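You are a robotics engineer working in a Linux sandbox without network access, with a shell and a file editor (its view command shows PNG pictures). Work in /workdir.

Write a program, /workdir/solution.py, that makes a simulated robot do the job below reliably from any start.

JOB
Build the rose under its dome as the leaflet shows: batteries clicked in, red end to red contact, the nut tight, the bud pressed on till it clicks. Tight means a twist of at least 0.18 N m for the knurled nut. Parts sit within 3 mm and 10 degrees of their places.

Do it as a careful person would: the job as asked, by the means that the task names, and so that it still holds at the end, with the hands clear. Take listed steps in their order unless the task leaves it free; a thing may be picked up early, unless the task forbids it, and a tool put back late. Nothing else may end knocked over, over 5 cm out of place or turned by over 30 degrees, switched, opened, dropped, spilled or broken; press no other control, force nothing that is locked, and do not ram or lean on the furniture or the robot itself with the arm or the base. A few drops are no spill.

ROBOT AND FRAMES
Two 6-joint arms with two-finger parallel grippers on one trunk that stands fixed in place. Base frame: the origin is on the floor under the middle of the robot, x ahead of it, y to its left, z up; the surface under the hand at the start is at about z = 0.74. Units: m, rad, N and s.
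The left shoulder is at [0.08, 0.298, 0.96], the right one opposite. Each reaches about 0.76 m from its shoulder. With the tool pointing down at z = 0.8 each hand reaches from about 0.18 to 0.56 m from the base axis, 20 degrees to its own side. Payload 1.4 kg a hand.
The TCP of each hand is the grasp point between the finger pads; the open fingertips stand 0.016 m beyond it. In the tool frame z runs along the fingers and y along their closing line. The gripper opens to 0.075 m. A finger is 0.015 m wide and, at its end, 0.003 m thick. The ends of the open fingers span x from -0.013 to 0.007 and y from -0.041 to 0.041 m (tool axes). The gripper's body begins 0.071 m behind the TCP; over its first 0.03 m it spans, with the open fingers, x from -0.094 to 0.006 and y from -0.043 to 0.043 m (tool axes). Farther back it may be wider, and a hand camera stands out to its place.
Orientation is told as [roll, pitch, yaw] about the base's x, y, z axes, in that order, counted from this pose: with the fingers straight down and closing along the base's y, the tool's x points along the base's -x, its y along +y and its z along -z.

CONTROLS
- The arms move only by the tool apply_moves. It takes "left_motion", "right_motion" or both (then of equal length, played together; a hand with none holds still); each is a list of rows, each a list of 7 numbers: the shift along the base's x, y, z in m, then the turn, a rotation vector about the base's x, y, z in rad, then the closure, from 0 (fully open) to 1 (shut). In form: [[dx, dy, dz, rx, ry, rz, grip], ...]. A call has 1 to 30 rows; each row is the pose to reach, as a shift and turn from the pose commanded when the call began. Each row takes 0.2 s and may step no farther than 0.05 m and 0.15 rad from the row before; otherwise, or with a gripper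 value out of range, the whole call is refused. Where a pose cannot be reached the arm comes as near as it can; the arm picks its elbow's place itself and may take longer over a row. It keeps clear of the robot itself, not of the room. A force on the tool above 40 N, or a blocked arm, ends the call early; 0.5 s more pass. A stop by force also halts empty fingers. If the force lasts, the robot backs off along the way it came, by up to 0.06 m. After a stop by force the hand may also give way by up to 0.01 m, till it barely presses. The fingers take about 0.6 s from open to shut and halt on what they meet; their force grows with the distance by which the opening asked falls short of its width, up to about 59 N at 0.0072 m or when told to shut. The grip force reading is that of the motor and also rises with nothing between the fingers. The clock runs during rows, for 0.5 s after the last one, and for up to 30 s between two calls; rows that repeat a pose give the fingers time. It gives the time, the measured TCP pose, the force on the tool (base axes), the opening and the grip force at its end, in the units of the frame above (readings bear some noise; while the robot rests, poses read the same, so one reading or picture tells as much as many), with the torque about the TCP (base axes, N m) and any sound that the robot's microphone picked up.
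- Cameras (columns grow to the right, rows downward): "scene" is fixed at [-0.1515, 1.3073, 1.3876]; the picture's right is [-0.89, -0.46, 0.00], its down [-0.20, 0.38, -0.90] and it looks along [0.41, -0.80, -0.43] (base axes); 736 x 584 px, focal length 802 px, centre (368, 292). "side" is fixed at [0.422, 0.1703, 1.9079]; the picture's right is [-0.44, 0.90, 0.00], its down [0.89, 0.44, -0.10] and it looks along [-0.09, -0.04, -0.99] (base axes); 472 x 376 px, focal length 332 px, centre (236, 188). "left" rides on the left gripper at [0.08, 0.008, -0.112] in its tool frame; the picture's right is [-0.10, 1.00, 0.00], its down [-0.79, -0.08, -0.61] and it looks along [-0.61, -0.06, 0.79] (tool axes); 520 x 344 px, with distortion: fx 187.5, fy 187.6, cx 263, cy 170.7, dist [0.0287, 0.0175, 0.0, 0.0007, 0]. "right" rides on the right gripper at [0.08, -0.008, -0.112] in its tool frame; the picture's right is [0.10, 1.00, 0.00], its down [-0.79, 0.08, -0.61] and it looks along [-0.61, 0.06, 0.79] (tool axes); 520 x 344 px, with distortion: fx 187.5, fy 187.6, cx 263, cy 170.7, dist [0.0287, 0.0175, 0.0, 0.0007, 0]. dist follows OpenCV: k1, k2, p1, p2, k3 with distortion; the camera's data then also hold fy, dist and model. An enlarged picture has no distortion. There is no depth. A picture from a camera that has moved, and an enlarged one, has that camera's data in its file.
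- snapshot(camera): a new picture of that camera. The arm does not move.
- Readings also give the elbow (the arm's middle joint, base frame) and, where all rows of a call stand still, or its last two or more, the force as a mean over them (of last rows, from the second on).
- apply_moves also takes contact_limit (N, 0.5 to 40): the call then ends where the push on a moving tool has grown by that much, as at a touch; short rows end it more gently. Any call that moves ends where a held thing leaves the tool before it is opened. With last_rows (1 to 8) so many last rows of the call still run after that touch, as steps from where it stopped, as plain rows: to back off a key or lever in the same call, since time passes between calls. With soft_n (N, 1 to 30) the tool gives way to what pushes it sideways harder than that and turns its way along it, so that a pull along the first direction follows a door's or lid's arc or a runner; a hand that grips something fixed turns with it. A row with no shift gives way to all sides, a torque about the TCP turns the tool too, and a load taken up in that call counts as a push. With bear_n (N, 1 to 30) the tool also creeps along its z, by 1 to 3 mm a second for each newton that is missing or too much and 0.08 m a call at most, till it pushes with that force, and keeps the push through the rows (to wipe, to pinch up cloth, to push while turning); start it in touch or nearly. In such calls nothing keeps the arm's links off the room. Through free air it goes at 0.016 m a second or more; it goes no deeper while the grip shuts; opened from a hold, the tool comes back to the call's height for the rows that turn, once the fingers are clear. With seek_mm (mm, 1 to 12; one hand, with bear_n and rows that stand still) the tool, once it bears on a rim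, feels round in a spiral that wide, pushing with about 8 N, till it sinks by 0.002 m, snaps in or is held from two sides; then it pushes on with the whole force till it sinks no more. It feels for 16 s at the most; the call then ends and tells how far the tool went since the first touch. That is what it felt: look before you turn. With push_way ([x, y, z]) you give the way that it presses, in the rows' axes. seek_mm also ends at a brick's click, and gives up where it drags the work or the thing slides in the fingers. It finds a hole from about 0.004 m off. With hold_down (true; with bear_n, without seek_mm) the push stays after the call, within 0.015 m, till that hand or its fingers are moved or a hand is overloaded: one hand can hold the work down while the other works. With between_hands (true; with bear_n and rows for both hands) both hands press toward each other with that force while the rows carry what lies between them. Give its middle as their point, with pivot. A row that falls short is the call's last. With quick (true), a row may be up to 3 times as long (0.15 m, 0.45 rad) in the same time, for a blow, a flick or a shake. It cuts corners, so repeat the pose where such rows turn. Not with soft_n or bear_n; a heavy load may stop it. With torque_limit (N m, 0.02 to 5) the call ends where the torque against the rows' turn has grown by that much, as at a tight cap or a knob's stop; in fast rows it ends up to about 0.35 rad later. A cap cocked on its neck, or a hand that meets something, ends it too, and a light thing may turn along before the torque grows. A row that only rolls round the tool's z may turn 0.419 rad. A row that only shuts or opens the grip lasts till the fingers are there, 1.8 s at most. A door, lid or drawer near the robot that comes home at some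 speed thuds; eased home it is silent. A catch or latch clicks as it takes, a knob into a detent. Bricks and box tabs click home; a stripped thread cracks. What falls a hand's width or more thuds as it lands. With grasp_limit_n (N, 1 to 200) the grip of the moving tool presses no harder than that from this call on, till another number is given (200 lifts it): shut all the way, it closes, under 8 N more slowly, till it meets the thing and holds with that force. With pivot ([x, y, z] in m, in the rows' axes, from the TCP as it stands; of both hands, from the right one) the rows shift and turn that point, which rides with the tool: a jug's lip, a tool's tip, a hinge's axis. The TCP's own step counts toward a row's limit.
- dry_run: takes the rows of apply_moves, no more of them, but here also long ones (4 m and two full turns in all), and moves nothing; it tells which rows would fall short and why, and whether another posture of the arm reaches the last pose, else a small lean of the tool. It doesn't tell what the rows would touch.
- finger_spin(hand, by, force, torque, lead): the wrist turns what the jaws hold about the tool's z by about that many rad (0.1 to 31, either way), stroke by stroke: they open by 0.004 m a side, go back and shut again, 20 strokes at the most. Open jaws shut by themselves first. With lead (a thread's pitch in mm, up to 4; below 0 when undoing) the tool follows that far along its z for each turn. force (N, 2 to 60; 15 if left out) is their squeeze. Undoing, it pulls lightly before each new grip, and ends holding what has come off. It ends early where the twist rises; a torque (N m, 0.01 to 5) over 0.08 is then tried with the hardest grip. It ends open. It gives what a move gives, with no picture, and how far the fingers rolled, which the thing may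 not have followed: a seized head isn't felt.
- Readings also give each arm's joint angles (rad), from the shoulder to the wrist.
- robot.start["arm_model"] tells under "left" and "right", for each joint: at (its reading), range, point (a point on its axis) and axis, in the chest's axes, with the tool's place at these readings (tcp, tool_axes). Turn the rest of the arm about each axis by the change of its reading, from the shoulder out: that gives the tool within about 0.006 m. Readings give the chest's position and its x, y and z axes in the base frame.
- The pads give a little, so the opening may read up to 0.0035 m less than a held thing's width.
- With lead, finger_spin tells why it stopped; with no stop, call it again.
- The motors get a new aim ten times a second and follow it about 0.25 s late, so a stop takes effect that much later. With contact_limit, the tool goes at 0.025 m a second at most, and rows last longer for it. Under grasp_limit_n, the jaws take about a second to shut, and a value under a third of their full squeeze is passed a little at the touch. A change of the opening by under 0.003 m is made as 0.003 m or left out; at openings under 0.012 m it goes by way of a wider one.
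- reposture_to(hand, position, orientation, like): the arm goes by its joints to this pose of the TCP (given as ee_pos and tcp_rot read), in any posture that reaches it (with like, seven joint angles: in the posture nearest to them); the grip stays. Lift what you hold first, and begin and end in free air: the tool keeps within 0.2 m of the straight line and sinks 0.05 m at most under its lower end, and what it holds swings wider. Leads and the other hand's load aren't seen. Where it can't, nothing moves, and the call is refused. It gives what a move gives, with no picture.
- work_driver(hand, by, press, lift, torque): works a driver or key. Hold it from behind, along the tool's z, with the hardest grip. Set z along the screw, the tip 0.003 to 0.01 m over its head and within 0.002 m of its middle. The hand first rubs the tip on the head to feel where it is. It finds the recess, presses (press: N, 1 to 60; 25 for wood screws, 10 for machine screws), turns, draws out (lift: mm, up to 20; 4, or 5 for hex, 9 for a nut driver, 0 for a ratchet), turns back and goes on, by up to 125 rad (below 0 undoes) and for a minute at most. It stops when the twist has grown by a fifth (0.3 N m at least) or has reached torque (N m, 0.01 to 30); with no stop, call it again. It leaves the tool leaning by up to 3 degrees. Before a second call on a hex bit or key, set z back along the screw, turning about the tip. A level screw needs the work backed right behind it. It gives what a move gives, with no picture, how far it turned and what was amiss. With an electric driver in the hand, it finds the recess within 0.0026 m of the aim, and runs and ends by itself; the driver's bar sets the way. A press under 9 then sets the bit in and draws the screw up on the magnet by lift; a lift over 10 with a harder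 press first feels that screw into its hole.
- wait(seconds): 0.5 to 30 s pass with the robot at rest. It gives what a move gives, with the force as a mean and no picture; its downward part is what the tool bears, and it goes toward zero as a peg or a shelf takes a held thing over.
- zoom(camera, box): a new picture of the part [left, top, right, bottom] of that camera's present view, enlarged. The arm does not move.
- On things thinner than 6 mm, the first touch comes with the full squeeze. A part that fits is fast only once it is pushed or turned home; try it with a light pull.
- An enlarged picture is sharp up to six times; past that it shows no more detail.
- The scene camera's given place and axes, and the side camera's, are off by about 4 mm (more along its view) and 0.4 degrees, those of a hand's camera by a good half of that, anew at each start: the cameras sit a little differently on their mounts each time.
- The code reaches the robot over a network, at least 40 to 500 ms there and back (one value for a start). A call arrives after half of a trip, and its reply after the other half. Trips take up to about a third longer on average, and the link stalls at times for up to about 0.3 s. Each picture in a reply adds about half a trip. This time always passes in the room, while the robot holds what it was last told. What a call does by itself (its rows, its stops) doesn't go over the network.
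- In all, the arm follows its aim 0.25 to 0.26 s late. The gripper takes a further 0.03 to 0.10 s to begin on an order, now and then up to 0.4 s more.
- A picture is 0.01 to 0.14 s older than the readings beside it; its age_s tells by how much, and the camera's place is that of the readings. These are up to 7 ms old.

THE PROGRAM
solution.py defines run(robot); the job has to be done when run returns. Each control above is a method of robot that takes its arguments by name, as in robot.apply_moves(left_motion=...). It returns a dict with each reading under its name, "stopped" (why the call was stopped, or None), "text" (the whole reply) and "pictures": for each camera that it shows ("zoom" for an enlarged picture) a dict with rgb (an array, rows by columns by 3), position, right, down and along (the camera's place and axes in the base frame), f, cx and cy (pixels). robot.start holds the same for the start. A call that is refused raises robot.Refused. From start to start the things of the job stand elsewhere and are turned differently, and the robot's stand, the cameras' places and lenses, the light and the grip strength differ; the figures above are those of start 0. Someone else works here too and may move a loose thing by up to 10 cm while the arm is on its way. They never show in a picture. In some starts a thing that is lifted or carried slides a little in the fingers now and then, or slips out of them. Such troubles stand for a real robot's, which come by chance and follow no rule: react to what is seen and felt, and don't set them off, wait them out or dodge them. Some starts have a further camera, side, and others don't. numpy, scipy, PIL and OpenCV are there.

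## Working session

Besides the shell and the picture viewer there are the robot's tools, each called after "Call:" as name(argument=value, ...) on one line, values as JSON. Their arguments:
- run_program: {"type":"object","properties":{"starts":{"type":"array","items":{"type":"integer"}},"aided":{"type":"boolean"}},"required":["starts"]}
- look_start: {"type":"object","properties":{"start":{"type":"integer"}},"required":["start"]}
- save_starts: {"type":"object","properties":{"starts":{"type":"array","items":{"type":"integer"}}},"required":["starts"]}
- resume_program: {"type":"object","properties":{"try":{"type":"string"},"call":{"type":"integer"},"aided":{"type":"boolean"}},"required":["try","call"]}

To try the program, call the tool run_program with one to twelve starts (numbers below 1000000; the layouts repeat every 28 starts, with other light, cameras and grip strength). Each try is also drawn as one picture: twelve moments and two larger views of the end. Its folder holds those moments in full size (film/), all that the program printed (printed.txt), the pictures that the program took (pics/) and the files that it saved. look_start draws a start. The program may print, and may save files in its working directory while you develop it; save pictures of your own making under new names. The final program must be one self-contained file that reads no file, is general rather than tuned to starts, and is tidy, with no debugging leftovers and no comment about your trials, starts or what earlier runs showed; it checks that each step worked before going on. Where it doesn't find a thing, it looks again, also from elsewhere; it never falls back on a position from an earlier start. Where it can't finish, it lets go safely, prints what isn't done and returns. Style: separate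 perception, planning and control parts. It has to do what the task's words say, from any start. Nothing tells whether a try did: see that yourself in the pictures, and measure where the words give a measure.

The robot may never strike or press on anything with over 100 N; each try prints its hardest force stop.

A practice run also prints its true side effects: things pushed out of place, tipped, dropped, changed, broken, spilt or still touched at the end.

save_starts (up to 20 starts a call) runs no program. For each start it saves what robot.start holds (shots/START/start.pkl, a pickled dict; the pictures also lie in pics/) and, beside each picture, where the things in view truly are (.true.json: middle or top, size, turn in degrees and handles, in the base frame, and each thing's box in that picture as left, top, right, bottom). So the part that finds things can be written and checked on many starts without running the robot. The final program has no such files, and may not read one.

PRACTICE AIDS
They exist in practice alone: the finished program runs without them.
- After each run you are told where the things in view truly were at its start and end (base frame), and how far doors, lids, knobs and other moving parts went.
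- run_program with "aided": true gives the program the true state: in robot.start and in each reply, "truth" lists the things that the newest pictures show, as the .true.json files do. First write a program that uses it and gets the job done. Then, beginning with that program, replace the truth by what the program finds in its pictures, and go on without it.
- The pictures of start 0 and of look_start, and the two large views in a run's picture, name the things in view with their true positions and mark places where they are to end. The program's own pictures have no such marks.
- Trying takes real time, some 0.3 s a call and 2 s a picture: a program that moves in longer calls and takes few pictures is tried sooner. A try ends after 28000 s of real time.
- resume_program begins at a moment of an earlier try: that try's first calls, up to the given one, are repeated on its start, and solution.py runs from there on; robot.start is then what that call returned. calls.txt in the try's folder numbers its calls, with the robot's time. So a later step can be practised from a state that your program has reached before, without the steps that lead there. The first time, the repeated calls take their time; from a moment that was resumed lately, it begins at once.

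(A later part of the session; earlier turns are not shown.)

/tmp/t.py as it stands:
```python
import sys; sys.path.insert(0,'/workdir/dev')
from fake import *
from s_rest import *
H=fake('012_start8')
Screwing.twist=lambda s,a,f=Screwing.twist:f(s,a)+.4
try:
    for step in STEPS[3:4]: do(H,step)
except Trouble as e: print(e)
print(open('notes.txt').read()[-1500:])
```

```bash
cd /workdir; cat src/collision.py src/robotshape.py src/scout.py; cat dev/devjob.py dev/fake.py dev/harness.py dev/t.py
```

```text
from functools import lru_cache
import numpy as np
from scipy.spatial import cKDTree
from geometry import *
from kinematics import *
from shapes import *
from robotshape import *

# ----------------------------------------------------------------------------
# PLANNING: clearances and paths. Moving bodies are points with a pad round each.
# ----------------------------------------------------------------------------
FAR = 0.04
OTHER_BENCH = Mesh(block((150, 790, 740), (900, 1100, 830), UNKNOWN))


def padded(mesh, gap, pad):
    points = mesh.scatter(gap)[0]
    return np.column_stack([points, np.full(len(points), pad)])


def moved(transform, balls):
    points = apply(transform, balls[:, :3])
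    return np.concatenate([points, np.broadcast_to(balls[:, 3:], (*points.shape[:-1], 1))], -1)


@lru_cache(256)
def hand_balls(width, fine=True):
    """The gripper at this opening; fine shows the fingertips closely."""
    fingers = padded(fingers_shape(0.004), 7 * MM, 3.5 * MM)
    if fine:
        tips = padded(fingers_shape(0.004), 1.8 * MM, 0.3 * MM)
        fingers = np.vstack([fingers[fingers[:, 2] < -12 * MM], tips[tips[:, 2] > -12 * MM]])
    fingers[:, 1] += np.sign(fingers[:, 1]) * (width - 0.004) / 2
    return np.vstack([fingers, padded(PALM, 14 * MM, 8 * MM)])


LINK_BALLS = [padded(link, 30 * MM, 18 * MM) for link in ARM_LINKS]


def arm_balls(model, joints, width, load=None, fine=True, first=1):
    """The links from the first one on, the gripper and its load, for one posture or a stack of them."""
    poses = link_poses(model, joints)
    hand = hand_balls(round(width, 3), fine)
    groups = [*LINK_BALLS, hand if load is None else np.vstack([hand, load])]
    return np.concatenate([moved(poses[..., index, :, :], groups[index]) for index in range(first, 5)], -2)


def load_balls(kind, in_hand):
    gap = max(5 * MM, kind.mesh.radius / 8)
    return moved(in_hand, padded(kind.mesh, gap, gap / 2))


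def surface(mesh, transform):
    return apply(transform, mesh.scatter(np.clip(np.sqrt(mesh.areas.sum()) / 100, 1.6 * MM, 12 * MM))[0])


class Obstacles:
    """Points to keep clear of, over the table."""

    def __init__(self, clouds):
        self.tree = cKDTree(np.vstack(clouds), balanced_tree=False, compact_nodes=False)

    @classmethod
    def of(cls, shapes, *clouds):
        return cls([surface(*shape) for shape in [*shapes, (STAND, np.eye(4)), (OTHER_BENCH, np.eye(4))]] + list(clouds))

    def room(self, balls, within=FAR):
        """The least clearance of each set of balls, if it is less than within."""
        distances = self.tree.query(balls[..., :3], distance_upper_bound=within + balls[..., 3].max())[0]
        return np.minimum((distances - balls[..., 3]).min(-1), within)


def table_room(balls):
    return (balls[..., 2] - balls[..., 3] * 0.6).min(-1) - TABLE_HEIGHT


def own_room(model, joints, balls):
    """Clearance between these balls of the hand and its own upper arm and shoulder."""
    poses = link_poses(model, joints)
    local = apply(inverse(poses[..., 1, :, :]), balls[..., :3])
    local[..., 2] -= np.clip(local[..., 2], -0.05, UPPER_ARM)
    return (np.linalg.norm(local, axis=-1) - balls[..., 3]).min(-1) - 0.06


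class Router:
    """Finds ways for one arm between postures, in true joint angles."""

    MARGIN = 0.018
    WEIGHTS = np.array([0.6, 0.6, 0.5, 0.25, 0.2, 0.12])

    def __init__(self, model, obstacles, width, load=None):
        self.model, self.obstacles, self.width, self.load = model, obstacles, width, load
        self.random = np.random.default_rng(0)
        self.ends, self.wanted = [], self.MARGIN

    def room(self, joints):
        balls = arm_balls(self.model, joints, self.width, self.load, fine=False)
        hand = balls[..., sum(map(len, LINK_BALLS[1:])):, :]
        return np.min([self.obstacles.room(balls, self.MARGIN), table_room(balls), own_room(self.model, joints, hand)], 0)

    def clear(self, start, goal):
        """Whether the straight way keeps the margin; near the route's ends, as much of it as they have."""
        postures = np.linspace(start, goal, int(abs(goal - start) @ self.WEIGHTS / 0.025) + 2)
        gains = [room - 2 * MM + 0.2 * np.maximum(abs(postures - end) @ self.WEIGHTS - 0.05, 0) for end, room in self.ends]
        needed = np.minimum(np.min(gains, 0), self.wanted - MM)
        order = np.argsort(np.arange(len(postures)) % 4, kind="stable")
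        return all((self.room(postures[part]) >= needed[part]).all()
                   for part in np.array_split(order, 1 + len(order) // 12))

    def raised(self, joints, height):
        """A posture with the tool about so much higher, drawn in if it has to be."""
        tool = self.model.forward(joints)
        inward = unit((self.model.chain.foot - tool[:3, 3]) * (1, 1, 0))
        postures = self.model.solve(np.array([shifted(tool, height * (UP + inward * share)) for share in (0, 0.3, 0.7, 1.2)]))
        return list(postures[self.model.slack(postures) > 0.02][:1])

    def shortened(self, path):
        short = [0]
        while short[-1] < len(path) - 1:
            short.append(next(index for index in range(len(path) - 1, short[-1], -1)
                              if index == short[-1] + 1 or self.clear(path[short[-1]], path[index])))
        return [path[index] for index in short]

    def explore(self, start, goal):
        """Two random trees grown toward each other."""
        trees = [[[start]], [[goal]]]
        for attempt in range(500):
            aim = self.random.uniform(np.minimum(start, goal) - 0.7, np.maximum(start, goal) + 0.7)
            if self.model.slack(aim) < 0.05:
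                continue
            near, far = (min(tree, key=lambda way: abs(way[-1] - aim) @ self.WEIGHTS)
                         for tree in (trees[attempt % 2], trees[1 - attempt % 2]))
            step = near[-1] + (aim - near[-1]) * min(1, self.random.uniform(0.05, 0.4) / (abs(aim - near[-1]) @ self.WEIGHTS))
            if self.clear(near[-1], step):
                trees[attempt % 2].append(near + [step])
                if self.clear(step, far[-1]):
                    path = near + [step] + far[::-1]
                    return path[::-1] if attempt % 2 else path
        return None

    def route(self, start, goal):
        """The postures to pass after the start, or None."""
        self.ends = [(end, self.room(end)) for end in (start, goal)]
        for self.wanted in (self.MARGIN, self.MARGIN / 2):
            for height in (0, 0.04, 0.09, 0.16, 0.24):
                path = [start, *(self.raised(start, height) + self.raised(goal, height) if height else []), goal]
                if all(self.clear(a, b) for a, b in zip(path, path[1:])):
                    return self.shortened(path)[1:]
            path = self.explore(start, goal)
            if path:
                return self.shortened(path)[1:]
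        return None
from functools import lru_cache
import numpy as np
from geometry import *
from kinematics import *
from meshes import *
from shapes import *

# ----------------------------------------------------------------------------
# The robot's own shape.
# ----------------------------------------------------------------------------
FULL_OPENING = 0.075
FINGERTIP = 0.016


def finger_rings(gap):
    """Sections of the finger on the tool's +y side, this many millimetres from the middle."""
    levels = [(16, -4.4, 1.6), (14.5, -5.6, 3.2), (0, -18.6, 6), (-10, -27.4, 7.7), (-20, -36.4, 11.3),
              (-33, -48.1, 17), (-43, -60.9, 21.1), (-50, -74.5, 23.9), (-55, -92, 25.4), (-62, -94, 25)]
    return np.array([[(6.2, (16 - z) * 0.05, z), (6.2, outer, z), (back, outer, z), (back, (16 - z) * 0.05, z)]
                     for z, back, outer in levels]) + (0, gap, 0)


PALM = Mesh(block((-95, -44, -90), (7, 44, -62), DARK), block((-95, -16, -111), (-74, 16, -90), DARK),
            rod(30, -200, -90, DARK).at(at(-44)), block((-15, -5, -131), (80, 5, -119), DARK),
            block((-12, -13, 0), (12, 13, 26), DARK).at(at(80, 0, -113, pitch=142)))
ARM_LINKS = [Mesh(rod(48, -105, 45, DARK)),
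             Mesh(rod(42, 0, 264, UNKNOWN), rod(42, -48, 48, DARK).at(at(z=264, roll=90))),
             Mesh(rod(38, 30, 245, UNKNOWN).at(at(z=60, pitch=90)), rod(40, 0, 70, DARK).at(at(15, pitch=20)),
                  rod(36, -42, 42, DARK).at(at(245, 0, 60, roll=90))),
             Mesh(rod(33, 38, 105, DARK).at(at(z=-74, pitch=90)), block((-30, -34, -50), (62, 34, 0), DARK))]
STAND = Mesh(block((-85, -435, 790), (165, 435, 856), DARK), rod(30, 850, 1700, DARK).at(at(-45)))


@lru_cache(64)
def fingers_shape(width):
    return Mesh(*[capped(finger_rings(width / 2 / MM) * (1, side, 1), DARK) for side in (1, -1)])


def link_poses(model, joints):
    """The poses of the arm's links up to the wrist, then of the tool, at these true joint angles."""
    ends = np.array([pose(point) for point in model.chain.points[:5]] + [model.chain.tool])
    return (model.foot @ model.chain.carried(joints) @ ends)[..., [0, 1, 2, 3, 5], :, :]


def robot_shapes(stances, fingers=True):
    """The robot's meshes with their poses."""
    placed = [(STAND, np.eye(4))]
    for stance in stances.values():
        poses = link_poses(stance.model, stance.true_joints)
        placed += [*zip([*ARM_LINKS, PALM], poses), *[(fingers_shape(stance.width), poses[-1])] * fingers]
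    return placed
import numpy as np
from geometry import *
from kinematics import *
from shapes import *
from spotting import *
from bench import *
from control import *
from sight import *
from skills import *
from survey import *

# ----------------------------------------------------------------------------
# Noticing that things have moved, and finding them again.
# ----------------------------------------------------------------------------
STRAY = 0.14


class Scout:
    def __init__(self, hands):
        self.hands, self.rig, self.bench, self.sight = hands, hands.rig, hands.bench, hands.sight
        self.cameras, self.shown = self.sight.cameras, {}

    def colour_shares(self, view, thing):
        """How surely each point on a thing shows in its own colour; nan where it is hidden."""
        mesh = thing.kind.mesh
        points, faces = mesh.scatter(max(3 * MM, mesh.radius / 20))
        solid = mesh.colours[faces] != GLASS
        points, colours = apply(thing.pose, points[solid]), mesh.colours[faces[solid]]
        opaque = [other.shape for other in self.bench.things if other.kind is not DOME]
        clear = view.shows(points) & ~meets(view, points, opaque, 3 * MM)[0]
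        shares = view.palette(view.sample(view.project(points)[None])[0])[np.arange(len(points)), colours]
        return np.where(clear, shares, np.nan)

    def moved_things(self):
        """The loose things that have lost their colour in a fixed camera's picture since they last showed in it."""
        view, moved = self.cameras.take("scene"), []
        for thing in self.bench.things:
            if thing.holder is None and thing.kind is not LEAFLET:
                shares = self.colour_shares(view, thing)
                place, before = self.shown.get(thing, (thing.middle, shares))
                if np.linalg.norm(place - thing.middle) > 4 * MM:
                    place, before = thing.middle, shares
                both = np.isfinite(shares + before)
                if before[both].sum() > max(4, 0.2 * np.nansum(before)) and shares[both].sum() < 0.55 * before[both].sum():
                    note("moved", thing.kind.name, "%.1f %.1f" % (before[both].sum(), shares[both].sum()))  # dev
                    moved.append(thing)
                self.shown[thing] = place, np.where(np.isfinite(shares), shares, before)
        return moved

    def empty_hands(self):
        return [hand for hand in HANDS if not self.hands.load(hand)]

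    def views_round(self, marks, points, count):
        """Pictures of these points from so many lookouts of each empty hand, and from the fixed cameras."""
        views = []
        for hand in self.empty_hands():
            self.hands.rise(hand)
            self.hands.park(hand)
        for hand in self.empty_hands():
            for _ in range(count):
                if self.hands.post(hand, marks, [view.pose[:3, 3] for view in views], -0.1):
                    views += filter(None, [self.cameras.enlarge(hand, points)])
            self.hands.park(hand)
        return views + list(filter(None, [self.cameras.enlarge(camera, points) for camera in self.cameras.fixed]))

    def views_of_bench(self, swing):
        """The first round of pictures again, with the arms swung aside by this angle."""
        views = []
        for hand in self.empty_hands():
            for posture in SURVEY_POSTURES + swing * np.eye(6)[0]:
                if self.hands.travel(hand, posture):
                    views += self.cameras.beyond_fingers(hand)
            self.hands.park(hand)
        return views + [view for camera in self.cameras.fixed for view in self.cameras.tiles(camera, BENCH, 2.6)]

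    def take_in(self, views, low, high):
        """Brings the bench up to date with what these views show of a stretch of it."""
        bench, bases = self.bench, self.bench.of(BASE)
        self.cameras.calibration.pin(views)
        before = list(bench.things)
        bench.drop_unseen(views, low, high)
        chart = Chart(views, low, high)
        bench.find_flat_things(chart)
        bench.find_tall_things(chart)
        bench.find_small_parts(chart)
        for thing in bench.of(BASE) + bench.of(CALYX):
            if thing not in before:
                thing.pose = spun_to_marks(thing.kind, thing.pose, best_views(views, thing.middle, thing.kind.mesh.radius, 8))
        for old in bases:
            for new in bench.of(BASE):
                old.pose = new.pose
                bench.things.remove(new)
            bench.things.append(old)
        for thing in bench.things:  # dev
            if thing not in before:  # dev
                note("found", thing.kind.name, "%.2f" % thing.agreement, thing.middle, thing.kind.unrest(thing.pose) / DEG + 1)  # dev

    def search(self, kind, spot=None):
        """Looks round a spot, then over the whole bench, until no thing of this kind is missing; tells whether none is."""
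        if spot is not None:
            spot = np.r_[spot[:2], TABLE_HEIGHT + 0.01]
            marks = spot + np.stack(np.meshgrid(*[np.linspace(-0.07, 0.07, 5)] * 2, [0]), -1).reshape(-1, 3)
            reach = STRAY + (kind.mesh.radius if kind in UPRIGHT else 0)
            points = np.vstack([box(spot, reach)[[0, 1, 3, 4]], spot + 2 * kind.mesh.middle])
            self.take_in(self.views_round(marks, points, 3), spot[:2] - reach, spot[:2] + reach)
        for swing in (0.0, 0.15):
            if self.bench.lacks(kind):
                self.take_in(self.views_of_bench(swing), BENCH_LOW, BENCH_HIGH)
        return not self.bench.lacks(kind)

    def lies_elsewhere(self, thing):
        """Whether one more loose thing of a built-in part's kind turns up on the bench."""
        self.bench.things.remove(thing)
        try:
            return self.search(thing.kind, thing.middle)
        finally:
            self.bench.things.append(thing)
"""dev: notes with overlays, checkpoints"""
from draw import *
import job
from job import *
STATE={'rig':None,'n':0,'dir':'.'}
os.makedirs('looks',exist_ok=True) if os.getcwd().startswith('/workdir/runs') else None
def fmt(x):
    if isinstance(x,np.ndarray) and x.shape==(6,): return dfmt(x)
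    if isinstance(x,np.ndarray): return str((x*1e3).round(1))
    if isinstance(x,(float,np.floating)): return '%.1f'%(x*1e3) if abs(x)<.3 else '%.1f'%x
    return str(x)
def dfmt(d): return '[%.1f %.1f %.1f %.0fdeg]'%(*d[:3]*1e3,np.linalg.norm(d[3:])/DEG)
def show(look,title):
    ims=[]
    for v in {s[0]:0 for s in look.fit.sightings}:
        out=[o for o in look.fit.outlines if o.view is v]; k=480/v.size[0]
        im=cv2.resize(v.rgb[:,:,::-1],None,fx=k,fy=k,interpolation=cv2.INTER_AREA); im=(255*(im/255.)**0.7).astype(np.uint8)
        for o in out:
            for p,m in zip(v.pixels(apply(o.placement(),o.points))[::2],o.matched[::2]): cv2.circle(im,tuple(np.round(((p+.5)*k-.5)*8).astype(int)),5,(255,255,0) if m>.5 else (255,0,255),-1,cv2.LINE_AA,3)
        im=np.ascontiguousarray(im[::-1,::-1] if v.camera in HANDS else im[30:-30]); cv2.putText(im,title,(3,14),0,.45,(0,0,0),3); cv2.putText(im,title,(3,14),0,.45,(255,255,255),1); ims.append(im)
    for i,im in enumerate(ims): cv2.imwrite(f"{STATE['dir']}/looks/{STATE['rig'].robot.n:04d}_{STATE['n']:03d}_{i}.jpg",im)
    STATE['n']+=1
def note(*words):
    rig=STATE['rig']; out=[]; look=None
    for w in words:
        if isinstance(w,Look): look=w
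        elif isinstance(w,Thing) and look: L=look.links[w]; out.append(f'{w.kind.name} {look.agreement(w):.2f} d{dfmt(difference(L.pose@pose(w.kind.mesh.middle),L.expected@pose(w.kind.mesh.middle)))}')
        else: out.append(fmt(w))
    if look: out.append('/'.join(v.camera[:2] for v in {s[0]:0 for s in look.fit.sightings}))
    if look: show(look,f'{rig.robot.n} '+' '.join(o.split(' d[')[0] for o in out))
    line=f"[{rig.robot.n}] "+' '.join(out)
    with open(STATE['dir']+'/notes.txt','a') as f: f.write(' '.join(line.split())+'\n')
def save(obj,rig,name):
    robot=rig.robot; rig.robot=None; pickle.dump(obj,open(f"{STATE['dir']}/ck_{robot.n:04d}_{name}.pkl",'wb')); rig.robot=robot
def checkpoint(J,step):
    note('=====',step.name,'t=%.0f'%getattr(J.rig.robot,'t',0)); save(J,J.rig,step.name.replace(' ',''))
import bench as B
B.print=lambda *a:note(*[str(x) for x in a]) if STATE['rig'] else None
for m in list(sys.modules.values()):
    if '/workdir/src' in str(getattr(m,'__file__','')): m.note=note; m.checkpoint=checkpoint
def restore(run,call): return pickle.load(open(glob.glob(f'{path_of(run)}/ck_{call:04d}_*')[0],'rb'))
def begin(robot):
    J=Job(Recorder(robot)); STATE['rig']=J.rig; save(J,J.rig,'start'); return J
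def resume(robot,run,call):
    J=restore(run,call); J.rig.robot=Recorder(robot,call); STATE['rig']=J.rig; return J
def offline():
    os.makedirs('/workdir/tmp/off/looks',exist_ok=True); STATE['dir']='/workdir/tmp/off'; open('/workdir/tmp/off/notes.txt','w')
    for f in glob.glob('/workdir/tmp/off/looks/*')+glob.glob('/workdir/tmp/off/ck*'): os.remove(f)
def again(run,call):
    """offline: the state at a checkpoint, with the recorded replies to come"""
    J=restore(run,call); J.rig.robot=Replay(run,call); STATE['rig']=J.rig; offline(); return J
"""dev: a kinematic stand-in for the robot, to find slips of the pen"""
from devjob import *
import devjob
class Fake:
    class Refused(Exception): pass
    def __init__(s,H):
        s.H=H; s.n=0; s.t=0.; s.cmd={h:a.command.copy() for h,a in H.arms.items()}; s.w={h:a.width for h,a in H.arms.items()}; s.pics=0; s.start=None
    def reply(s,**k):
        s.n+=1; r={'t':s.t,'text':'','stopped':None,**k}
        for h in HANDS:
            T=s.cmd[h]; q=CHAINS[h].solve(T); assert np.isfinite(q).all(),'unreachable'
            r.update({h+'_ee_pos':T[:3,3].tolist(),h+'_tcp_rot':Rotation.from_matrix(T[:3,:3]@TOOL_DOWN).as_euler('xyz').tolist(),h+'_joint angles':np.insert(q,2,0).tolist(),h+'_width':s.w[h],h+'_grip_force':0,h+'_force':[0,0,0],h+'_torque':[0,0,0]})
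        return r
    def apply_moves(s,**kw):
        for h in HANDS:
            rows=kw.get(h+'_motion')
            if rows:
                R=np.array(rows); assert len(R)<=30 and np.isfinite(R).all(); P=np.array([nudged(s.cmd[h],r[:6]) for r in np.vstack([np.zeros(7),R])])
                k=3 if kw.get('quick') else 1
                assert np.linalg.norm(np.diff(P[:,:3,3],axis=0),axis=1).max()<=.05*k,'step'
                if turn_angles(P[1:],P[:-1]).max()>.15*k: print('turn',turn_angles(P[1:],P[:-1]).max())
                s.cmd[h]=P[-1]; s.w[h]=(1-R[-1,6])*.075 if R[-1,6]<1 else (s.w[h] if s.H.load(h) else getattr(s,'want',0)); n=len(R)
        s.t+=.2*n+.7; return s.reply()
    def reposture_to(s,**kw): return s.reply()
    def picture(s,camera):
        s.pics+=1; s.t+=.4; return {**s.P[camera],'rgb':np.full_like(s.P[camera]['rgb'],120)}
    def snapshot(s,camera): return s.reply(pictures={camera:s.picture(camera)})
    def zoom(s,camera,box): return s.reply(pictures={'zoom':s.picture(camera)})
def fake(run,fresh=False):
    os.makedirs('/workdir/tmp/fake/looks',exist_ok=True); os.chdir('/workdir/tmp/fake'); f=f'/workdir/tmp/lay/J{run}.pkl'
    if fresh or not os.path.exists(f):
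        R=Replay(run); J=Job(R); J.rig.robot=None; pickle.dump((J,R.start['pictures']),open(f,'wb'))
    J,P=pickle.load(open(f,'rb')); F=Fake(J.hands); F.P=P; J.rig.robot=F; STATE['rig']=J.rig; open('notes.txt','w')
    Look.agreement=lambda s,t:.9; devjob.show=lambda *a:None; devjob.save=lambda *a:None
    import control
    if control.SAG.any(): control.FRICTION*=1e-3; control.FRICTION_BY_LOAD*=0; control.SAG*=0; control.SAG_BY_LOAD*=0; control.JOINT_STIFFNESS*=100
    Insertion.snap=lambda s:True; Screwing.run=lambda s:note('stroke',s.best_stroke()[2]/DEG+1); Scout.moved_things=lambda s:[]
    def take2(s,hand,thing,grasp): s.rig.robot.want=grasp.width; s.rig.shut(hand); return True
    Hands.take=take2
    def examine(s,views,doubts,reaches=None,guesses=None):
        class F: sightings=[]
        return Look(F,{t:Link(t.local) for t in doubts},{st:Link(st.tool) for st in s.rig.stances().values()})
    Sight.examine=examine; Sight.pictures=lambda *a:[]
    return J
if __name__=='__main__':
    for run in sys.argv[1:]:
        t=time.time(); J=fake(run); J.run(); print(run,'%.0fs'%(time.time()-t),'robot %.0fs'%J.rig.robot.t)
"""dev: record and replay"""
import sys; sys.path.insert(0,'/workdir/src')
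import pickle,time,os,glob,cv2,traceback
import numpy as np
np.set_printoptions(precision=4,suppress=True,linewidth=200)
import copyreg,shapes,colours
copyreg.pickle(shapes.Kind,lambda k:k.name.upper().replace(' ','_'))
copyreg.pickle(colours.Palette,lambda p:(colours.Palette,(p.tint,)))
def strip(r): return {k:({c:{a:b for a,b in p.items() if a!='rgb'} for c,p in v.items()} if k=='pictures' else v) for k,v in r.items()}
class Recorder:
    def __init__(s,robot,first=0):
        s.r=robot; s.start=robot.start; s.Refused=robot.Refused; s.n=first; s.t=0; s.f=open('replies.pkl','wb'); pickle.dump((first,'start',{},strip(robot.start)),s.f)
    def __getattr__(s,name):
        if name.startswith('__'): raise AttributeError(name)
        def call(**kw):
            try: r=getattr(s.r,name)(**kw)
            except s.Refused as e:
                s.n+=1; pickle.dump((s.n,name,kw,{'refused':str(e)}),s.f); s.f.flush(); raise
            s.n+=1; s.t=r.get('t',s.t); pickle.dump((s.n,name,kw,strip(r)),s.f); s.f.flush(); return r
        return call
def records(run):
    out=[]
    with open(f'{run}/replies.pkl','rb') as f:
        while True:
            try: out.append(pickle.load(f))
            except EOFError: return out
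def path_of(run): return run if run.startswith('/') else sorted(glob.glob(f'/workdir/runs/{run}*'))[-1]
def picture_files(run,log):
    calls=[n for n,name,kw,r in log[1:] if r.get('pictures')]
    files=sorted((f for f in glob.glob(run+'/pics/*.png') if not os.path.basename(f).startswith('000_')),key=lambda f:int(os.path.basename(f).split('_')[0]))
    if len(files)!=len(calls): print('pictures',len(files),'calls',len(calls))
    return dict(zip(calls[::-1],files[::-1]))
class End(BaseException): pass
class Replay:
    class Refused(Exception): pass
    def __init__(s,run,after=None):
        s.t=0; s.run=path_of(run); s.log=records(s.run); s.files=picture_files(s.run,s.log); s.i=0 if after is None else after-s.log[0][0]; s.n=s.log[s.i][0]; s.start=s.full(s.log[s.i]); s.base=s.log[0][0]
    def full(s,rec):
        n,name,kw,r=rec
        for c,p in (r.get('pictures') or {}).items():
            f=s.files.get(n,f'{s.run}/pics/000_{c}.png')
            if os.path.exists(f): r={**r,'pictures':{**r['pictures'],c:{**p,'rgb':cv2.imread(f)[:,:,::-1].copy()}}}
        return r
    def __getattr__(s,name):
        if name.startswith('__'): raise AttributeError(name)
        def call(**kw):
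            s.i+=1
            if s.i>=len(s.log): raise End('end of record')
            rec=s.log[s.i]; s.n=rec[0]
            if rec[1]!=name or rec[2].get('camera')!=kw.get('camera'): raise End(f'call {rec[0]}: recorded {rec[1]} {rec[2].get("camera")}, asked {name} {kw.get("camera")}')
            if 'refused' in rec[3]: raise s.Refused(rec[3]['refused'])
            return s.full(rec)
        return call
from fake import *
J=fake('012_start8'); b=J.bench; base=b.of(BASE)[0]; print(base.middle)
for s in STEPS[:15]:
    t=[t for t in b.of(s.kind) if t.holder is None][0]; t.put_on(base,base.pose@s.seat)
pl=J.planner(b.of(BUD)[0],STEPS[15])
for h in HANDS:
    P=pl.places[h]; print(h,[(i,round(np.arctan2(-g.pose[0,2],-g.pose[2,2])/DEG),round(P.least[i],1),P.best(i) and round(P.best(i).cost,1)) for i,g in enumerate(pl.grasps) if P.least[i]<9 and i<42])
P=pl.places['right']; i=10; g=pl.grasps[i]; k=P.bounds[i,:,0].argmin(); tool=P.parts[k]@g.pose
for w in (17,20,24):
    B=arm_balls(P.model,P.model.solve(tool),w*MM); d=P.obstacles.tree.query(B[:,:3])[0]-B[:,3]; j=d.argmin(); print(w,d.min(),apply(inverse(base.pose),B[j,:3]),apply(inverse(tool),B[j,:3]))
```

View /workdir/start0/pics/000_scene.png

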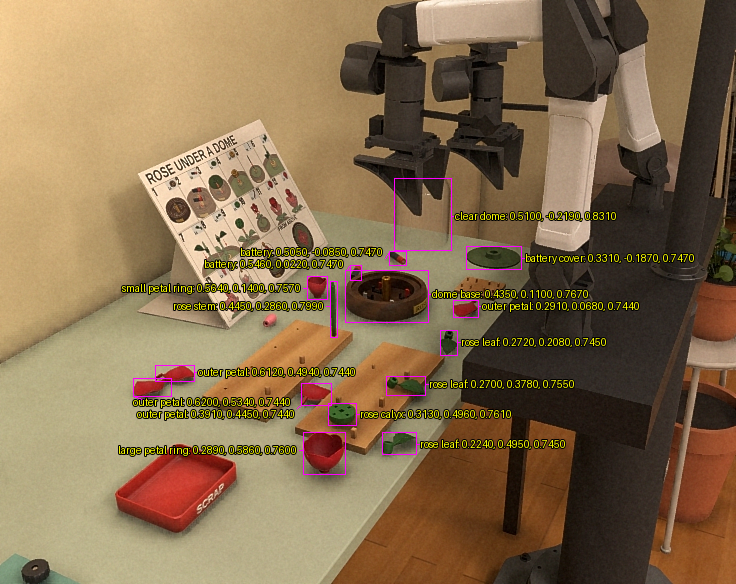

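```bash
cd /workdir; cut -c1-170 runs/025_start5/notes.txt | tail -62; echo; cut -c1-170 runs/025_start6/notes.txt | grep -v "^\[[0-9]*\] \(hover\|shut\)" | head -120 | tail -75; ls runs/025_start6 runs/025_start6/film
```

```text
[101] PLAN stem right 0.2 13.0
[104] before pick stem 0.90 d[-0.1 1.3 -0.0 5deg] ri/sc
[105] at grasp [-1.4 -2.1 -1.4] elbow 0.91
[107] at grasp [-0.1 0.2 -1.3] elbow 0.90
[108] shut 5.0 58.0
[111] hold stem 0.89 d[-0.4 -0.7 0.2 1deg] ri/sc
[111] seat 0.0 12.4 0.0
[115] aim stem 0.92 d[0.9 -0.0 -1.2 0deg] base 0.68 d[-0.4 -1.4 0.2 2deg] ri/sc
[115] hover [ 0.2 0.5 29.6]
[117] lowered [0. 0. 0.] [ 0.4 -0.7 26.3] [-0.3 -0.5 16.5] 24.0
[118] down [-0.9 -0.3 0.1] 0.0
[123] CHECK stem 0.90 d[-1.6 0.3 -0.4 1deg] base 0.68 d[-0.9 -0.2 0.1 0deg] [-1.6 0.3 -0.4] 1 ri/sc/si
[123] ===== stem t=105
[124] PLAN front leaf right 1.4 10.0
[127] before pick leaf 0.86 d[-0.9 0.3 -0.2 1deg] ri/sc
[128] at grasp [ 1.3 -1.9 0.3] elbow 1.84
[130] at grasp [1. 4.6 5.7] elbow 1.83
[132] TROUBLE something is in the way of the right hand
[133] PLAN front leaf right 1.4 10.7
[136] before pick leaf 0.86 d[0.1 0.1 -0.3 0deg] ri/sc
[137] at grasp [1.8 0.9 1.6] elbow 1.89
[139] at grasp [-0.6 -0.8 -0.2] elbow 1.91
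[140] shut 12.2 57.8
[143] hold leaf 0.87 d[0.7 0.3 -0.1 2deg] ri/sc
[143] seat 0.8 1.7 0.0
[148] aim leaf 0.85 d[0.3 -0.2 -0.9 1deg] stem 0.91 d[1.3 -0.6 0.8 1deg] ri/sc/si
[148] hover [ 0.6 -2.6 95.7]
[151] lowered [0. 0. 0.] [ 0.3 0.6 90.3] [ 1.6 0.3 74.8] 88.0
[152] down [0.5 0.1 1.1] 0.0
[157] CHECK leaf 0.87 d[0.4 0.3 -0.8 3deg] stem 0.90 d[-0.3 -0.6 -0.0 1deg] [ 0.4 0.3 -0.8] 3 ri/sc/si
[157] ===== front leaf t=153
[158] PLAN left leaf right 0.8 10.4
[161] before pick leaf 0.87 d[-0.9 0.1 -0.1 1deg] ri/sc
[162] at grasp [0.3 0.8 1.6] elbow 1.66
[163] shut 12.5 57.6
[166] hold leaf 0.86 d[1.0 -1.2 -1.4 2deg] ri/sc
[166] seat 0.5 30.6 0.0
[171] aim leaf 0.87 d[0.1 -0.1 -0.2 1deg] stem 0.91 d[0.4 -0.7 0.2 1deg] ri/sc/si
[171] hover [-1.2 -0.5 80.8]
[174] lowered [0. 0. 0.] [-0.2 -0.4 76.1] [ 0.7 0.2 60.8] 74.0
[175] down [ 0.5 -0.9 -0.1] 0.0
[180] CHECK leaf 0.89 d[0.0 0.0 -0.7 3deg] stem 0.90 d[-0.9 1.2 -0.0 2deg] [ 0. 0. -0.7] 3 ri/sc/si
[180] ===== left leaf t=182
[181] PLAN right leaf left 1.3 36.3
[184] before pick leaf 0.88 d[-0.4 -0.4 -2.7 3deg] le/si
[184] TROUBLE no hand can pick up the leaf
[185] TROUBLE no hand can pick up the leaf
[186] TROUBLE no hand can pick up the leaf

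[206] ===== right leaf t=215
[207] PLAN calyx right 0.2 30.8
[210] before pick calyx 0.73 d[0.3 -1.5 -0.7 6deg] ri/sc
[211] at grasp [ 0.1 -0.4 0.6] elbow 0.89
[215] hold calyx 0.74 d[1.0 -0.6 -0.8 2deg] ri/sc
[215] seat 0.1 31.0 0.0
[219] aim calyx 0.73 d[-0.1 0.1 0.1 0deg] stem 0.92 d[0.3 0.3 0.5 1deg] ri/sc
[222] aim calyx 0.73 d[0.0 -0.0 -0.1 0deg] stem 0.92 d[0.1 -0.3 0.4 0deg] ri/sc
[226] lowered [0. 0. 0.] [ 0.7 -0.3 49.3] [ 6.8 5.3 46.7] 46.0
[228] pushed [ 4.2 6.1 46.4]
[231] aim calyx 0.73 d[-0.1 0.0 0.2 0deg] stem 0.92 d[-1.5 -1.2 -0.2 2deg] ri/sc
[233] lowered [-0.3 0.3 0. ] [-0.3 -0. 49.7] [-0.9 1.1 32.6] 46.0
[234] down [0.6 1.2 0.5] 0.0
[239] CHECK calyx 0.78 d[0.0 0.4 -0.5 1deg] stem 0.91 d[0.1 1.2 0.4 1deg] [ 0. 0.4 -0.5] 1 ri/sc/si
[239] ===== calyx t=252
[240] PLAN large ring left 0.3 36.1
[244] before pick large ring 0.81 d[-0.9 0.7 -0.1 1deg] le/sc
[245] at grasp [-2.9 -0.9 -1.1] elbow 0.93
[247] at grasp [1.2 0.9 0.6] elbow 0.93
[251] hold large ring 0.83 d[0.3 0.7 -0.4 1deg] le/sc
[251] seat 0.2 36.7 8.0
[256] aim large ring 0.78 d[-0.3 -0.1 0.5 0deg] stem 0.92 d[-0.2 -0.1 -0.3 0deg] le/ri/sc
[258] lowered [0. 0. 0.] [ 0.2 0.9 31.2] [-0.9 -0.1 20.4] 27.0
[259] down [-0.9 -0.6 10. ] 8.0
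[264] CHECK large ring 0.85 d[-0.2 0.1 0.1 1deg] stem 0.51 d[0.5 -0.1 0.3 0deg] [-0.2 0.1 0.1] 1 le/sc/ri
[264] ===== large ring t=283
[265] PLAN small ring left 0.7 36.2
[268] before pick small ring 0.76 d[-0.2 -0.0 -1.6 2deg] le/si
[269] at grasp [-0.9 -0.5 -0.7] elbow 1.66
[273] hold small ring 0.76 d[2.2 -0.0 -0.4 1deg] le/sc
[273] seat 0.6 37.3 9.0
[278] aim small ring 0.78 d[0.1 0.1 -0.3 1deg] stem 0.76 d[-0.0 -0.1 -0.0 0deg] le/sc/ri
[281] lowered [0. 0. 0.] [ 1.1 -1.3 19.9] [ 1.3 1.6 11.8] 17.0
[282] down [0.3 1. 9.8] 9.0
[287] CHECK small ring 0.83 d[0.0 0.1 -1.0 1deg] stem 0.00 d[-0.1 0.1 -0.1 0deg] [ 0. 0.1 -1. ] 1 le/sc/ri
[287] ===== small ring t=309
[288] PLAN bud left 4.0 12.1
[291] before pick bud 0.84 d[0.4 -0.5 -1.1 3deg] le/sc
[292] at grasp [0.6 0.1 1.1] elbow 1.86
[296] hold bud 0.66 d[-0.3 0.2 -1.9 1deg] le/sc
[296] stage [345. 340. 748.6]
[300] PLAN bud left 4.0 13.0
[303] before pick bud 0.85 d[-0.5 -0.8 -0.9 2deg] le/sc
[304] at grasp [ 0.3 -1.1 1.8] elbow 2.12
[308] hold bud 0.65 d[-0.0 0.0 -4.0 1deg] le/sc
[308] stage [345. 340. 748.6]
[311] PLAN bud left 4.0 13.0
[314] before pick bud 0.86 d[-1.1 -0.8 -0.8 2deg] le/sc
[315] at grasp [-0.8 -0.3 0.3] elbow 2.12
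[319] hold bud 0.64 d[0.2 0.1 -1.7 0deg] le/sc
[319] stage [345. 340. 748.6]
[322] PLAN bud left 4.0 13.0
[325] before pick bud 0.86 d[-1.0 -1.3 -1.0 2deg] le/sc
[326] at grasp [ 0.6 -0.9 1.4] elbow 2.12
[330] hold bud 0.64 d[0.2 0.1 -1.4 1deg] le/sc
[330] stage [345. 340. 748.6]
[333] PLAN bud left 4.0 13.0
[336] before pick bud 0.86 d[-0.8 -1.1 -0.9 2deg] le/sc
[337] at grasp [-0. -0.2 0.9] elbow 2.12
[341] hold bud 0.66 d[-0.2 0.1 -0.6 1deg] le/sc
[341] stage [345. 340. 748.6]
[344] PLAN bud left 4.0 13.0
[347] before pick bud 0.86 d[-1.1 -1.6 -0.9 2deg] le/sc
[348] at grasp [-2.7 -0.3 -0.9] elbow 2.12
[350] at grasp [0.8 1. 0.7] elbow 2.12
[354] hold bud 0.65 d[0.6 0.1 0.1 1deg] le/sc
[354] stage [345. 340. 748.6]
[357] TROUBLE no hand can seat the bud
[358] PLAN bud left 4.0 13.0
[361] before pick bud 0.86 d[-0.3 -0.3 0.7 10deg] le/sc
[362] at grasp [ 0.7 -0.4 0.9] elbow 2.12
[366] hold bud 0.66 d[0.2 0.0 -1.7 0deg] le/sc
[366] stage [345. 340. 748.6]
[370] PLAN bud left 4.0 13.0
[373] before pick bud 0.86 d[-0.9 -0.4 -0.9 2deg] le/sc
runs/025_start6:
calls.txt
ck_0102_start.pkl
ck_0124_stem.pkl
ck_0161_frontleaf.pkl
ck_0183_leftleaf.pkl
ck_0206_rightleaf.pkl
ck_0239_calyx.pkl
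ck_0264_largering.pkl
ck_0287_smallring.pkl
film
film.png
looks
notes.txt
pics
printed.txt
replies.pkl
solution.py

runs/025_start6/film:
00_0s.png
01_27s.png
02_81s.png
03_101s.png
04_148s.png
05_183s.png
06_241s.png
07_284s.png
08_384s.png
09_460s.png
10_584s.png
11_624s.png
```

```bash
cd /workdir; cat dev/ed.py; cat src/bench.py src/survey.py src/cameras.py; grep -n "snap\|lowered" runs/01[4-6]_start*/notes.txt | head -30 | cut -c1-150
```

```text
def sub(f,*pairs):
    f='/workdir/'+f; s=open(f).read()
    for a,b in zip(pairs[::2],pairs[1::2]):
        assert s.count(a)>=1,(f,a)
        s=s.replace(a,b)
    open(f,'w').write(s)
def cut(f,a,b,new=''):
    """replace from a up to (not including) b"""
    f='/workdir/'+f; s=open(f).read(); i=s.index(a); j=s.index(b,i+1) if b else len(s); open(f,'w').write(s[:i]+new+s[j:])
import itertools
import cv2
import numpy as np
from geometry import *
from shapes import *
from fitting import *
from spotting import *

# ----------------------------------------------------------------------------
# What lies where on the bench.
# ----------------------------------------------------------------------------
BENCH_LOW, BENCH_HIGH = (0.14, -0.76), (0.88, 0.92)
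ROUND, SLIGHT, ANY = [0], np.arange(-45, 46, 3) * DEG, np.arange(0, 180, 5) * DEG
# kind, its colours, the height at which they are looked for, the yaws to try
FLAT_THINGS = [(BASE, [BROWN, DARK, BRASS], 22, ROUND), (COVER, [GREEN], 4, ROUND), (TRAY, [RED], 12, ANY),
               (NEAR_BOARD, [WOOD], 12, SLIGHT), (FAR_BOARD, [WOOD], 12, SLIGHT), (CRADLE, [WOOD], 12, ANY)]
SMALL_PARTS = {RED: [BATTERY, PETAL, LARGE_RING, SMALL_RING], GREEN: [LEAF, CALYX], PINK: [BUD], BRASS: [NUT]}
PART_HEIGHTS = [4, 12, 22, 34]
UPRIGHT = [kind for kind, *_ in FLAT_THINGS] + [DOME]
SURE = 0.66


class Thing:
    """Something on the bench, in a hand or on another thing; agreement is how well pictures bore its outline out.

    A part that is built in has a place: where it belongs in the base's frame.
    """

    place = np.eye(4)

    def __init__(self, kind, transform, agreement=1.0):
        self.kind, self.holder, self.local, self.agreement = kind, None, transform, agreement

    @property
    def pose(self):
        return self.local if self.holder is None else self.holder.pose @ self.local

    @pose.setter
    def pose(self, transform):
        self.local = transform if self.holder is None else inverse(self.holder.pose) @ transform

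    def put_on(self, holder, transform):
        self.holder = holder
        self.pose = transform

    @property
    def shape(self):
        return self.kind.mesh, self.pose

    @property
    def points(self):
        return apply(self.pose, self.kind.mesh.points)

    @property
    def middle(self):
        return apply(self.pose, self.kind.mesh.middle)


def upright_link(transform):
    return Link(transform, spread([10 * MM, 10 * MM, 0.2 * MM], [1e-3, 1e-3, 10 * DEG]))


class Bench:
    """The table top and the things found on it."""

    def __init__(self):
        self.things, self.corners = [], None

    def of(self, kind):
        return [thing for thing in self.things if thing.kind is kind]

    def lacks(self, kind):
        return len(self.of(kind)) < kind.count

    def scenery(self, spot, *without):
        """The shapes that may hide, or show behind, something at this spot."""
        return [thing.shape for thing in self.things if thing not in without
                and np.linalg.norm(thing.middle - spot) < thing.kind.mesh.radius + 0.15]

    def free_cells(self, chart, kinds):
        """The cells over the table that nothing of these kinds covers."""
        free = chart.under(self.corners)
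        for thing in self.things:
            if thing.kind in kinds:
                free &= ~chart.under(thing.points, 16 * MM if thing.kind is TRAY else 4 * MM)
        return free

    def find_table(self, chart):
        bare = cv2.morphologyEx(np.uint8(chart.shares([TABLE], [0]) > 0.5), cv2.MORPH_OPEN, np.ones((3, 3), np.uint8))
        _, labels, sizes, _ = cv2.connectedComponentsWithStats(bare)
        cells = chart.grid[labels == 1 + sizes[1:, cv2.CC_STAT_AREA].argmax()]
        self.corners = cv2.convexHull(np.float32(cells[:, :2]))[:, 0]

    def find_leaflet(self, features, views):
        """The leaning plane that holds most of the picture features, and the white stretch of it."""
        features = features[(features[:, 2] > TABLE_HEIGHT + 0.03) & (abs(features[:, 1]) < 0.65)]
        planes = np.array([at(yaw=yaw, pitch=30) for yaw in range(-60, 61)])
        depths = planes[:, :3, 0] @ (features - TABLE_HEIGHT * UP).T
        counts = (abs(depths[:, :, None] - depths[:, None]) < 4 * MM).sum(2)
        if counts.max(initial=0) >= 10:
            index, point = np.unravel_index(counts.argmax(), counts.shape)
            heading = at(yaw=index - 60)
            edge = pose(TABLE_HEIGHT * UP) @ heading @ pose([depths[index, point] / np.cos(30 * DEG), 0, 0])
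            along = np.arange(-1, 1, 5 * MM)
            sheet_points = np.stack(np.meshgrid([0], along, np.arange(0.01, 0.29, 0.01)), -1)[:, 0]
            white = votes(views, apply(edge @ at(pitch=30), sheet_points))[..., WHITE].mean(1)
            middle = along[np.convolve(white, np.ones(86), "same").argmax()]
            self.things.append(Thing(LEAFLET, edge @ pose([0, middle, 0])))

    def find_flat_things(self, chart):
        """Gives the pose of the table that these things stand on, against where it should be."""
        found = []
        for kind, colours, height, yaws in FLAT_THINGS:
            if self.lacks(kind):
                shares = chart.shares(colours, [height]) * self.free_cells(chart, [thing.kind for thing in self.things])
                transform, score = chart.footprint(kind, shares, yaws)
                if score > 0.3:
                    found.append(Thing(kind, transform))
                    self.things.append(found[-1])
        if not found:
            return np.eye(4)
        boards = self.of(NEAR_BOARD) + self.of(FAR_BOARD)
        for board, transform in zip(boards, sorted((board.pose for board in boards), key=lambda pose: pose[0, 3])):
            board.pose = transform
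        centre = pose([0.45, 0, TABLE_HEIGHT])
        table = Link(centre, spread([1e-5, 1e-5, 5 * MM], [0.01, 0.01, 1e-5]))
        chains = {thing: [table, upright_link(inverse(centre) @ thing.pose)] for thing in found}
        Fit([(view, thing.kind.mesh, links) for thing, links in chains.items()
             for view in best_views(chart.views, thing.middle, thing.kind.mesh.radius / 2, 7)],
            lambda view: view.robot).solve([9 * MM, 5 * MM, 2.5 * MM, 1.5 * MM])
        for thing, links in chains.items():
            thing.pose = centre @ links[1].pose
        return table.pose @ inverse(centre)

    def find_tall_things(self, chart):
        """The dome is told by its knob, and the stem by its top."""
        for kind, heights, foot in ((DOME, [174], 0), (STEM, [60, 90], 3)):
            if self.lacks(kind):
                shares = np.mean([chart.shares([kind.colour], [height]) for height in heights], 0)
                spot, share = chart.peak(cv2.GaussianBlur(shares, (0, 0), 0.7) * self.free_cells(chart, [LEAFLET, BASE, COVER]))
                top = spot + heights[-1] * MM * UP
                views = best_views(chart.views, top, 0.03, 7)
                links = [upright_link(pose(spot + foot * MM * UP))]
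                fit = Fit([(view, kind.mesh, links) for view in views], lambda view: self.scenery(spot) + view.robot)
                if share > 0.2 and fit.solve([5 * MM, 2.5 * MM, 1.5 * MM]).agreement(links[0])[0] > 0.2:
                    self.things.append(Thing(kind, links[0].pose))

    def identify(self, spot, kinds, views):
        """The thing of one of these kinds that suits this spot best, or None."""
        scenery = self.scenery(spot)
        views = best_views(views, spot + 15 * MM * UP, 0.04, 6, scenery)
        guesses = {kind: likely_poses(kind, spot, views, scenery) for kind in kinds if len(views) >= 2}
        tried = []
        for count in (3, 10):
            for kind, poses in guesses.items():
                for guess in itertools.islice(poses, count):
                    transform, agreement = fit_part(kind, guess, views, scenery)
                    agreement -= 40 * max(0, hovering(kind, transform, scenery) - 2.5 * MM)
                    agreement -= 0.04 * min(kind.unrest(transform), 2.5)
                    tried.append(Thing(kind, grounded(kind, transform), agreement))
            tried.sort(key=lambda thing: -thing.agreement)
            if not tried or tried[0].agreement > SURE:
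                break
            guesses = {thing.kind: guesses[thing.kind] for thing in tried[:5]}
        tried and print(spot[:2], [(t.kind.name, round(float(t.agreement), 2)) for t in tried[:5]])  # dev
        return tried[0] if tried and tried[0].agreement > 0.42 else None

    def drop_unseen(self, views, low, high):
        """Fits the loose things on a stretch of the bench again, and strikes off those that the views do not bear out."""
        for thing in [thing for thing in self.things if thing.holder is None and thing.kind is not LEAFLET
                      and ((thing.middle[:2] > low) & (thing.middle[:2] < high)).all()]:
            scenery = self.scenery(thing.middle, thing)
            shown = best_views(views, thing.middle, min(thing.kind.mesh.radius, 0.04), 6, scenery)
            if len(shown) >= 2:
                links = [upright_link(thing.pose) if thing.kind in UPRIGHT else free_link(thing.kind, thing.pose, 3 * MM, 8 * DEG)]
                fit = Fit([(view, thing.kind.mesh, links) for view in shown], lambda view: scenery + view.robot)
                agreement = fit.solve([4 * MM, 2.5 * MM, 1.5 * MM]).agreement(links[0])[0]
                print("refit", thing.kind.name, round(agreement, 2))  # dev
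                if agreement > (0.25 if thing.kind is DOME else 0.42):
                    thing.pose = links[0].pose
                else:
                    self.things.remove(thing)

    def find_small_parts(self, chart):
        for colour, kinds in SMALL_PARTS.items():
            shares = cv2.GaussianBlur(chart.shares([colour], PART_HEIGHTS), (0, 0), 1)
            untried = np.ones(shares.shape, bool)
            while any(map(self.lacks, kinds)):
                rest = shares * self.free_cells(chart, [LEAFLET, BASE, COVER, TRAY, STEM, *kinds])
                spot, share = chart.peak(rest * untried * (cv2.blur(rest, (3, 3)) > 0.75 * rest))
                if share < 0.3:
                    break
                untried &= ~chart.under(spot[None], 16 * MM)
                thing = self.identify(spot, list(filter(self.lacks, kinds)), chart.views)
                self.things += [thing] if thing else []
            for doubtful in [thing for thing in self.things if thing.kind in kinds and thing.agreement < SURE]:
                self.things.remove(doubtful)
                spot = np.r_[doubtful.middle[:2], TABLE_HEIGHT]
                self.things.append(self.identify(spot, list(filter(self.lacks, kinds)), chart.views) or doubtful)
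import numpy as np
from geometry import *
from kinematics import *
from shapes import *
from bench import *
from planner import *

# ----------------------------------------------------------------------------
# The first round of pictures, from high above the bench.
# ----------------------------------------------------------------------------
SURVEY_POSTURES = np.array([
    [-0.18, -0.01, 1.93, 1.37, 0.99, 0.40], [-0.39, 0.69, 0.65, 1.40, 1.09, 1.48], [0.93, -0.93, 2.29, 1.19, 2.24, 1.56],
    [0.66, -0.30, 2.07, 0.85, 1.58, 0.56], [-0.46, -0.10, 1.88, 1.20, 1.01, -1.23], [-1.34, -0.21, 2.05, 0.71, 0.76, -1.86],
    [-1.09, 0.17, 1.64, 1.04, 0.91, -1.77], [-0.40, 0.80, 0.66, 1.37, 1.18, -1.84], [0.07, 0.44, 1.45, 0.91, 2.19, -1.94],
    [0.50, 0.10, 0.95, 1.39, 1.32, -1.02], [0.09, 0.44, 1.25, 1.29, 0.99, -1.61], [0.13, 0.15, 1.79, 0.50, 1.07, -0.57]])
BENCH = np.stack(np.meshgrid(np.arange(0.18, 0.81, 0.03), np.arange(-0.66, 0.76, 0.03), [TABLE_HEIGHT + 0.01]), -1).reshape(-1, 3)


def survey(rig, cameras):
    """Gives the pictures for the calibration, all pictures of the bench, and those of each hand's own fingers."""
    whole, enlarged, fingers = [], [], {}
    for arm in rig.arms.values():
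        arm.closure = 0.8
    for index, posture in enumerate(SURVEY_POSTURES):
        rig.follow({hand: [posture] for hand in HANDS})
        for hand in HANDS:
            rig.regain(hand)
            whole.append(cameras.take(hand))
            enlarged += cameras.beyond_fingers(hand)
            if index == 0:
                fingers[hand] = [whole[-1], cameras.enlarge(hand, apply(rig.arms[hand].pose, [[0, 0, 0.03], [0, 0, -0.065]]))]
    rig.follow({hand: [PARKED] for hand in HANDS})
    for camera in cameras.fixed:
        whole += [cameras.take(camera)] + cameras.tiles(camera, BENCH, 2.6)
    return whole, whole + enlarged, fingers


def calibrate(cameras, whole, views, fingers):
    """Finds the arms' errors and the cameras' places; gives how many features each hand's pictures shared."""
    calibration = cameras.calibration
    cameras.balance([view for view in views if view.camera not in HANDS or view not in whole])
    for view in whole + sum(fingers.values(), []):
        view.palette = cameras.palettes[view.camera]
    for hand in HANDS:
        calibration.seat_camera(hand, fingers[hand])
    calibration.place(whole)
    for view in whole:
        calibration.add(view)
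    return calibration.solve()


def first_look(rig, cameras):
    """Calibrates the robot and finds what is on the bench."""
    whole, views, fingers = survey(rig, cameras)
    calibration, bench = cameras.calibration, Bench()
    calibrate(cameras, whole, views, fingers)
    calibration.pin(views)
    chart = Chart(views, BENCH_LOW, BENCH_HIGH)
    bench.find_table(chart)
    calibration.level(bench.find_flat_things(chart))
    calibration.pin(views)
    chart = Chart(views, BENCH_LOW, BENCH_HIGH)
    bench.find_leaflet(calibration.points, views)
    bench.find_tall_things(chart)
    bench.find_small_parts(chart)
    for thing in bench.of(BASE) + bench.of(CALYX):
        thing.pose = spun_to_marks(thing.kind, thing.pose, best_views(views, thing.middle, thing.kind.mesh.radius, 8))
    calibration.views = calibration.features = calibration.links = []
    return bench
import numpy as np
from geometry import *
from kinematics import *
from views import *
from shapes import *

# ----------------------------------------------------------------------------
# Taking pictures.
# ----------------------------------------------------------------------------
SHARPEST_ZOOM = 6


class Cameras:
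    """Takes whole and enlarged pictures."""

    def __init__(self, rig, calibration):
        self.rig, self.calibration = rig, calibration
        self.lenses = {name: View(name, picture, rig.stances()) for name, picture in rig.robot.start["pictures"].items()}
        self.fixed = [name for name in self.lenses if name not in HANDS]
        self.palettes = {}

    def balance(self, views):
        """Learns each camera's colour cast from these pictures of the bench."""
        for camera in self.lenses:
            self.palettes[camera] = Palette(table_tint([view.rgb for view in views if view.camera == camera]))
        for view in views:
            view.palette = self.palettes[view.camera]

    def take(self, camera, box=None):
        if box is None:
            picture = self.rig.call("snapshot", camera=camera)["pictures"][camera]
        else:
            picture = self.rig.call("zoom", camera=camera, box=[float(edge) for edge in box])["pictures"]["zoom"]
        view = View(camera, picture, self.rig.stances())
        view.palette = self.palettes.get(camera)
        self.calibration.place([view])
        return view

    def lens(self, camera):
        """The camera's whole view as it stands now; only its geometry is up to date."""
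        view = self.lenses[camera]
        view.stances = self.rig.stances()
        self.calibration.pin([view])
        return view

    def enlarge(self, camera, points):
        """A picture that just holds these points, or None if they are out of view."""
        lens = self.lens(camera)
        pixels = lens.project(points)
        if not lens.inside(pixels.mean(0), 4):
            return None
        low, high = np.clip([pixels.min(0), pixels.max(0)], 0, lens.size)
        span = lens.size * np.clip(((high - low) / lens.size).max() * 1.1, 1 / SHARPEST_ZOOM, 1)
        corner = np.clip((low + high - span) / 2, 0, lens.size - span)
        return self.take(camera, [*corner, *(corner + span)])

    def beyond_fingers(self, hand):
        """The upper half of a hand camera's view, enlarged."""
        width, height = self.lenses[hand].size
        return [self.take(hand, [left, 0, left + width / 2, height / 2]) for left in (0, width / 2)]

    def tiles(self, camera, points, zoom):
        """Enlarged pictures that between them show these points."""
        lens = self.lens(camera)
        pixels = lens.project(points)
        pixels = pixels[lens.inside(pixels)]
        span, views = lens.size / zoom, []
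        corners = np.stack(np.meshgrid(*np.linspace(0, lens.size - span, 16).T), -1).reshape(-1, 2)
        shown = ((pixels[:, None] >= corners) & (pixels[:, None] <= corners + span)).all(-1)
        while shown.sum(0).max(initial=0) > 0.03 * len(pixels):
            best = shown.sum(0).argmax()
            views.append(self.take(camera, [*corners[best], *(corners[best] + span)]))
            shown = shown[~shown[:, best]]
        return views
runs/014_start2/notes.txt:10:[119 129s] lowered [ 1.9 -0.7 5.6] 12.0
runs/014_start8/notes.txt:16:[144 136s] lowered [ 2.4 0.5 10.5] 12.0
runs/016_start2/notes.txt:11:[121] lowered [0. 0. 0.] [ 0.2 -0.2 6.3] 12.0
runs/016_start2/notes.txt:12:[123] snap 13 [0. 0.5 0.1] snap
runs/016_start2/notes.txt:22:[141] lowered [0. 0. 0.] [-0.8 -0.2 6.5] 12.0
runs/016_start2/notes.txt:23:[143] snap 13 [ 1.1 -0. -0.2] snap
runs/016_start2/notes.txt:33:[161] lowered [0. 0. 0.] [ 0.1 -0.4 16. ] 24.0
runs/016_start2/notes.txt:44:[184] lowered [-0.5 0.6 4.9]
runs/016_start8/notes.txt:9:[117] lowered [0. 0. 0.] [0.1 0.6 6.3] 12.0
runs/016_start8/notes.txt:10:[119] snap 13 [-0.4 -0.8 0.4] snap
```

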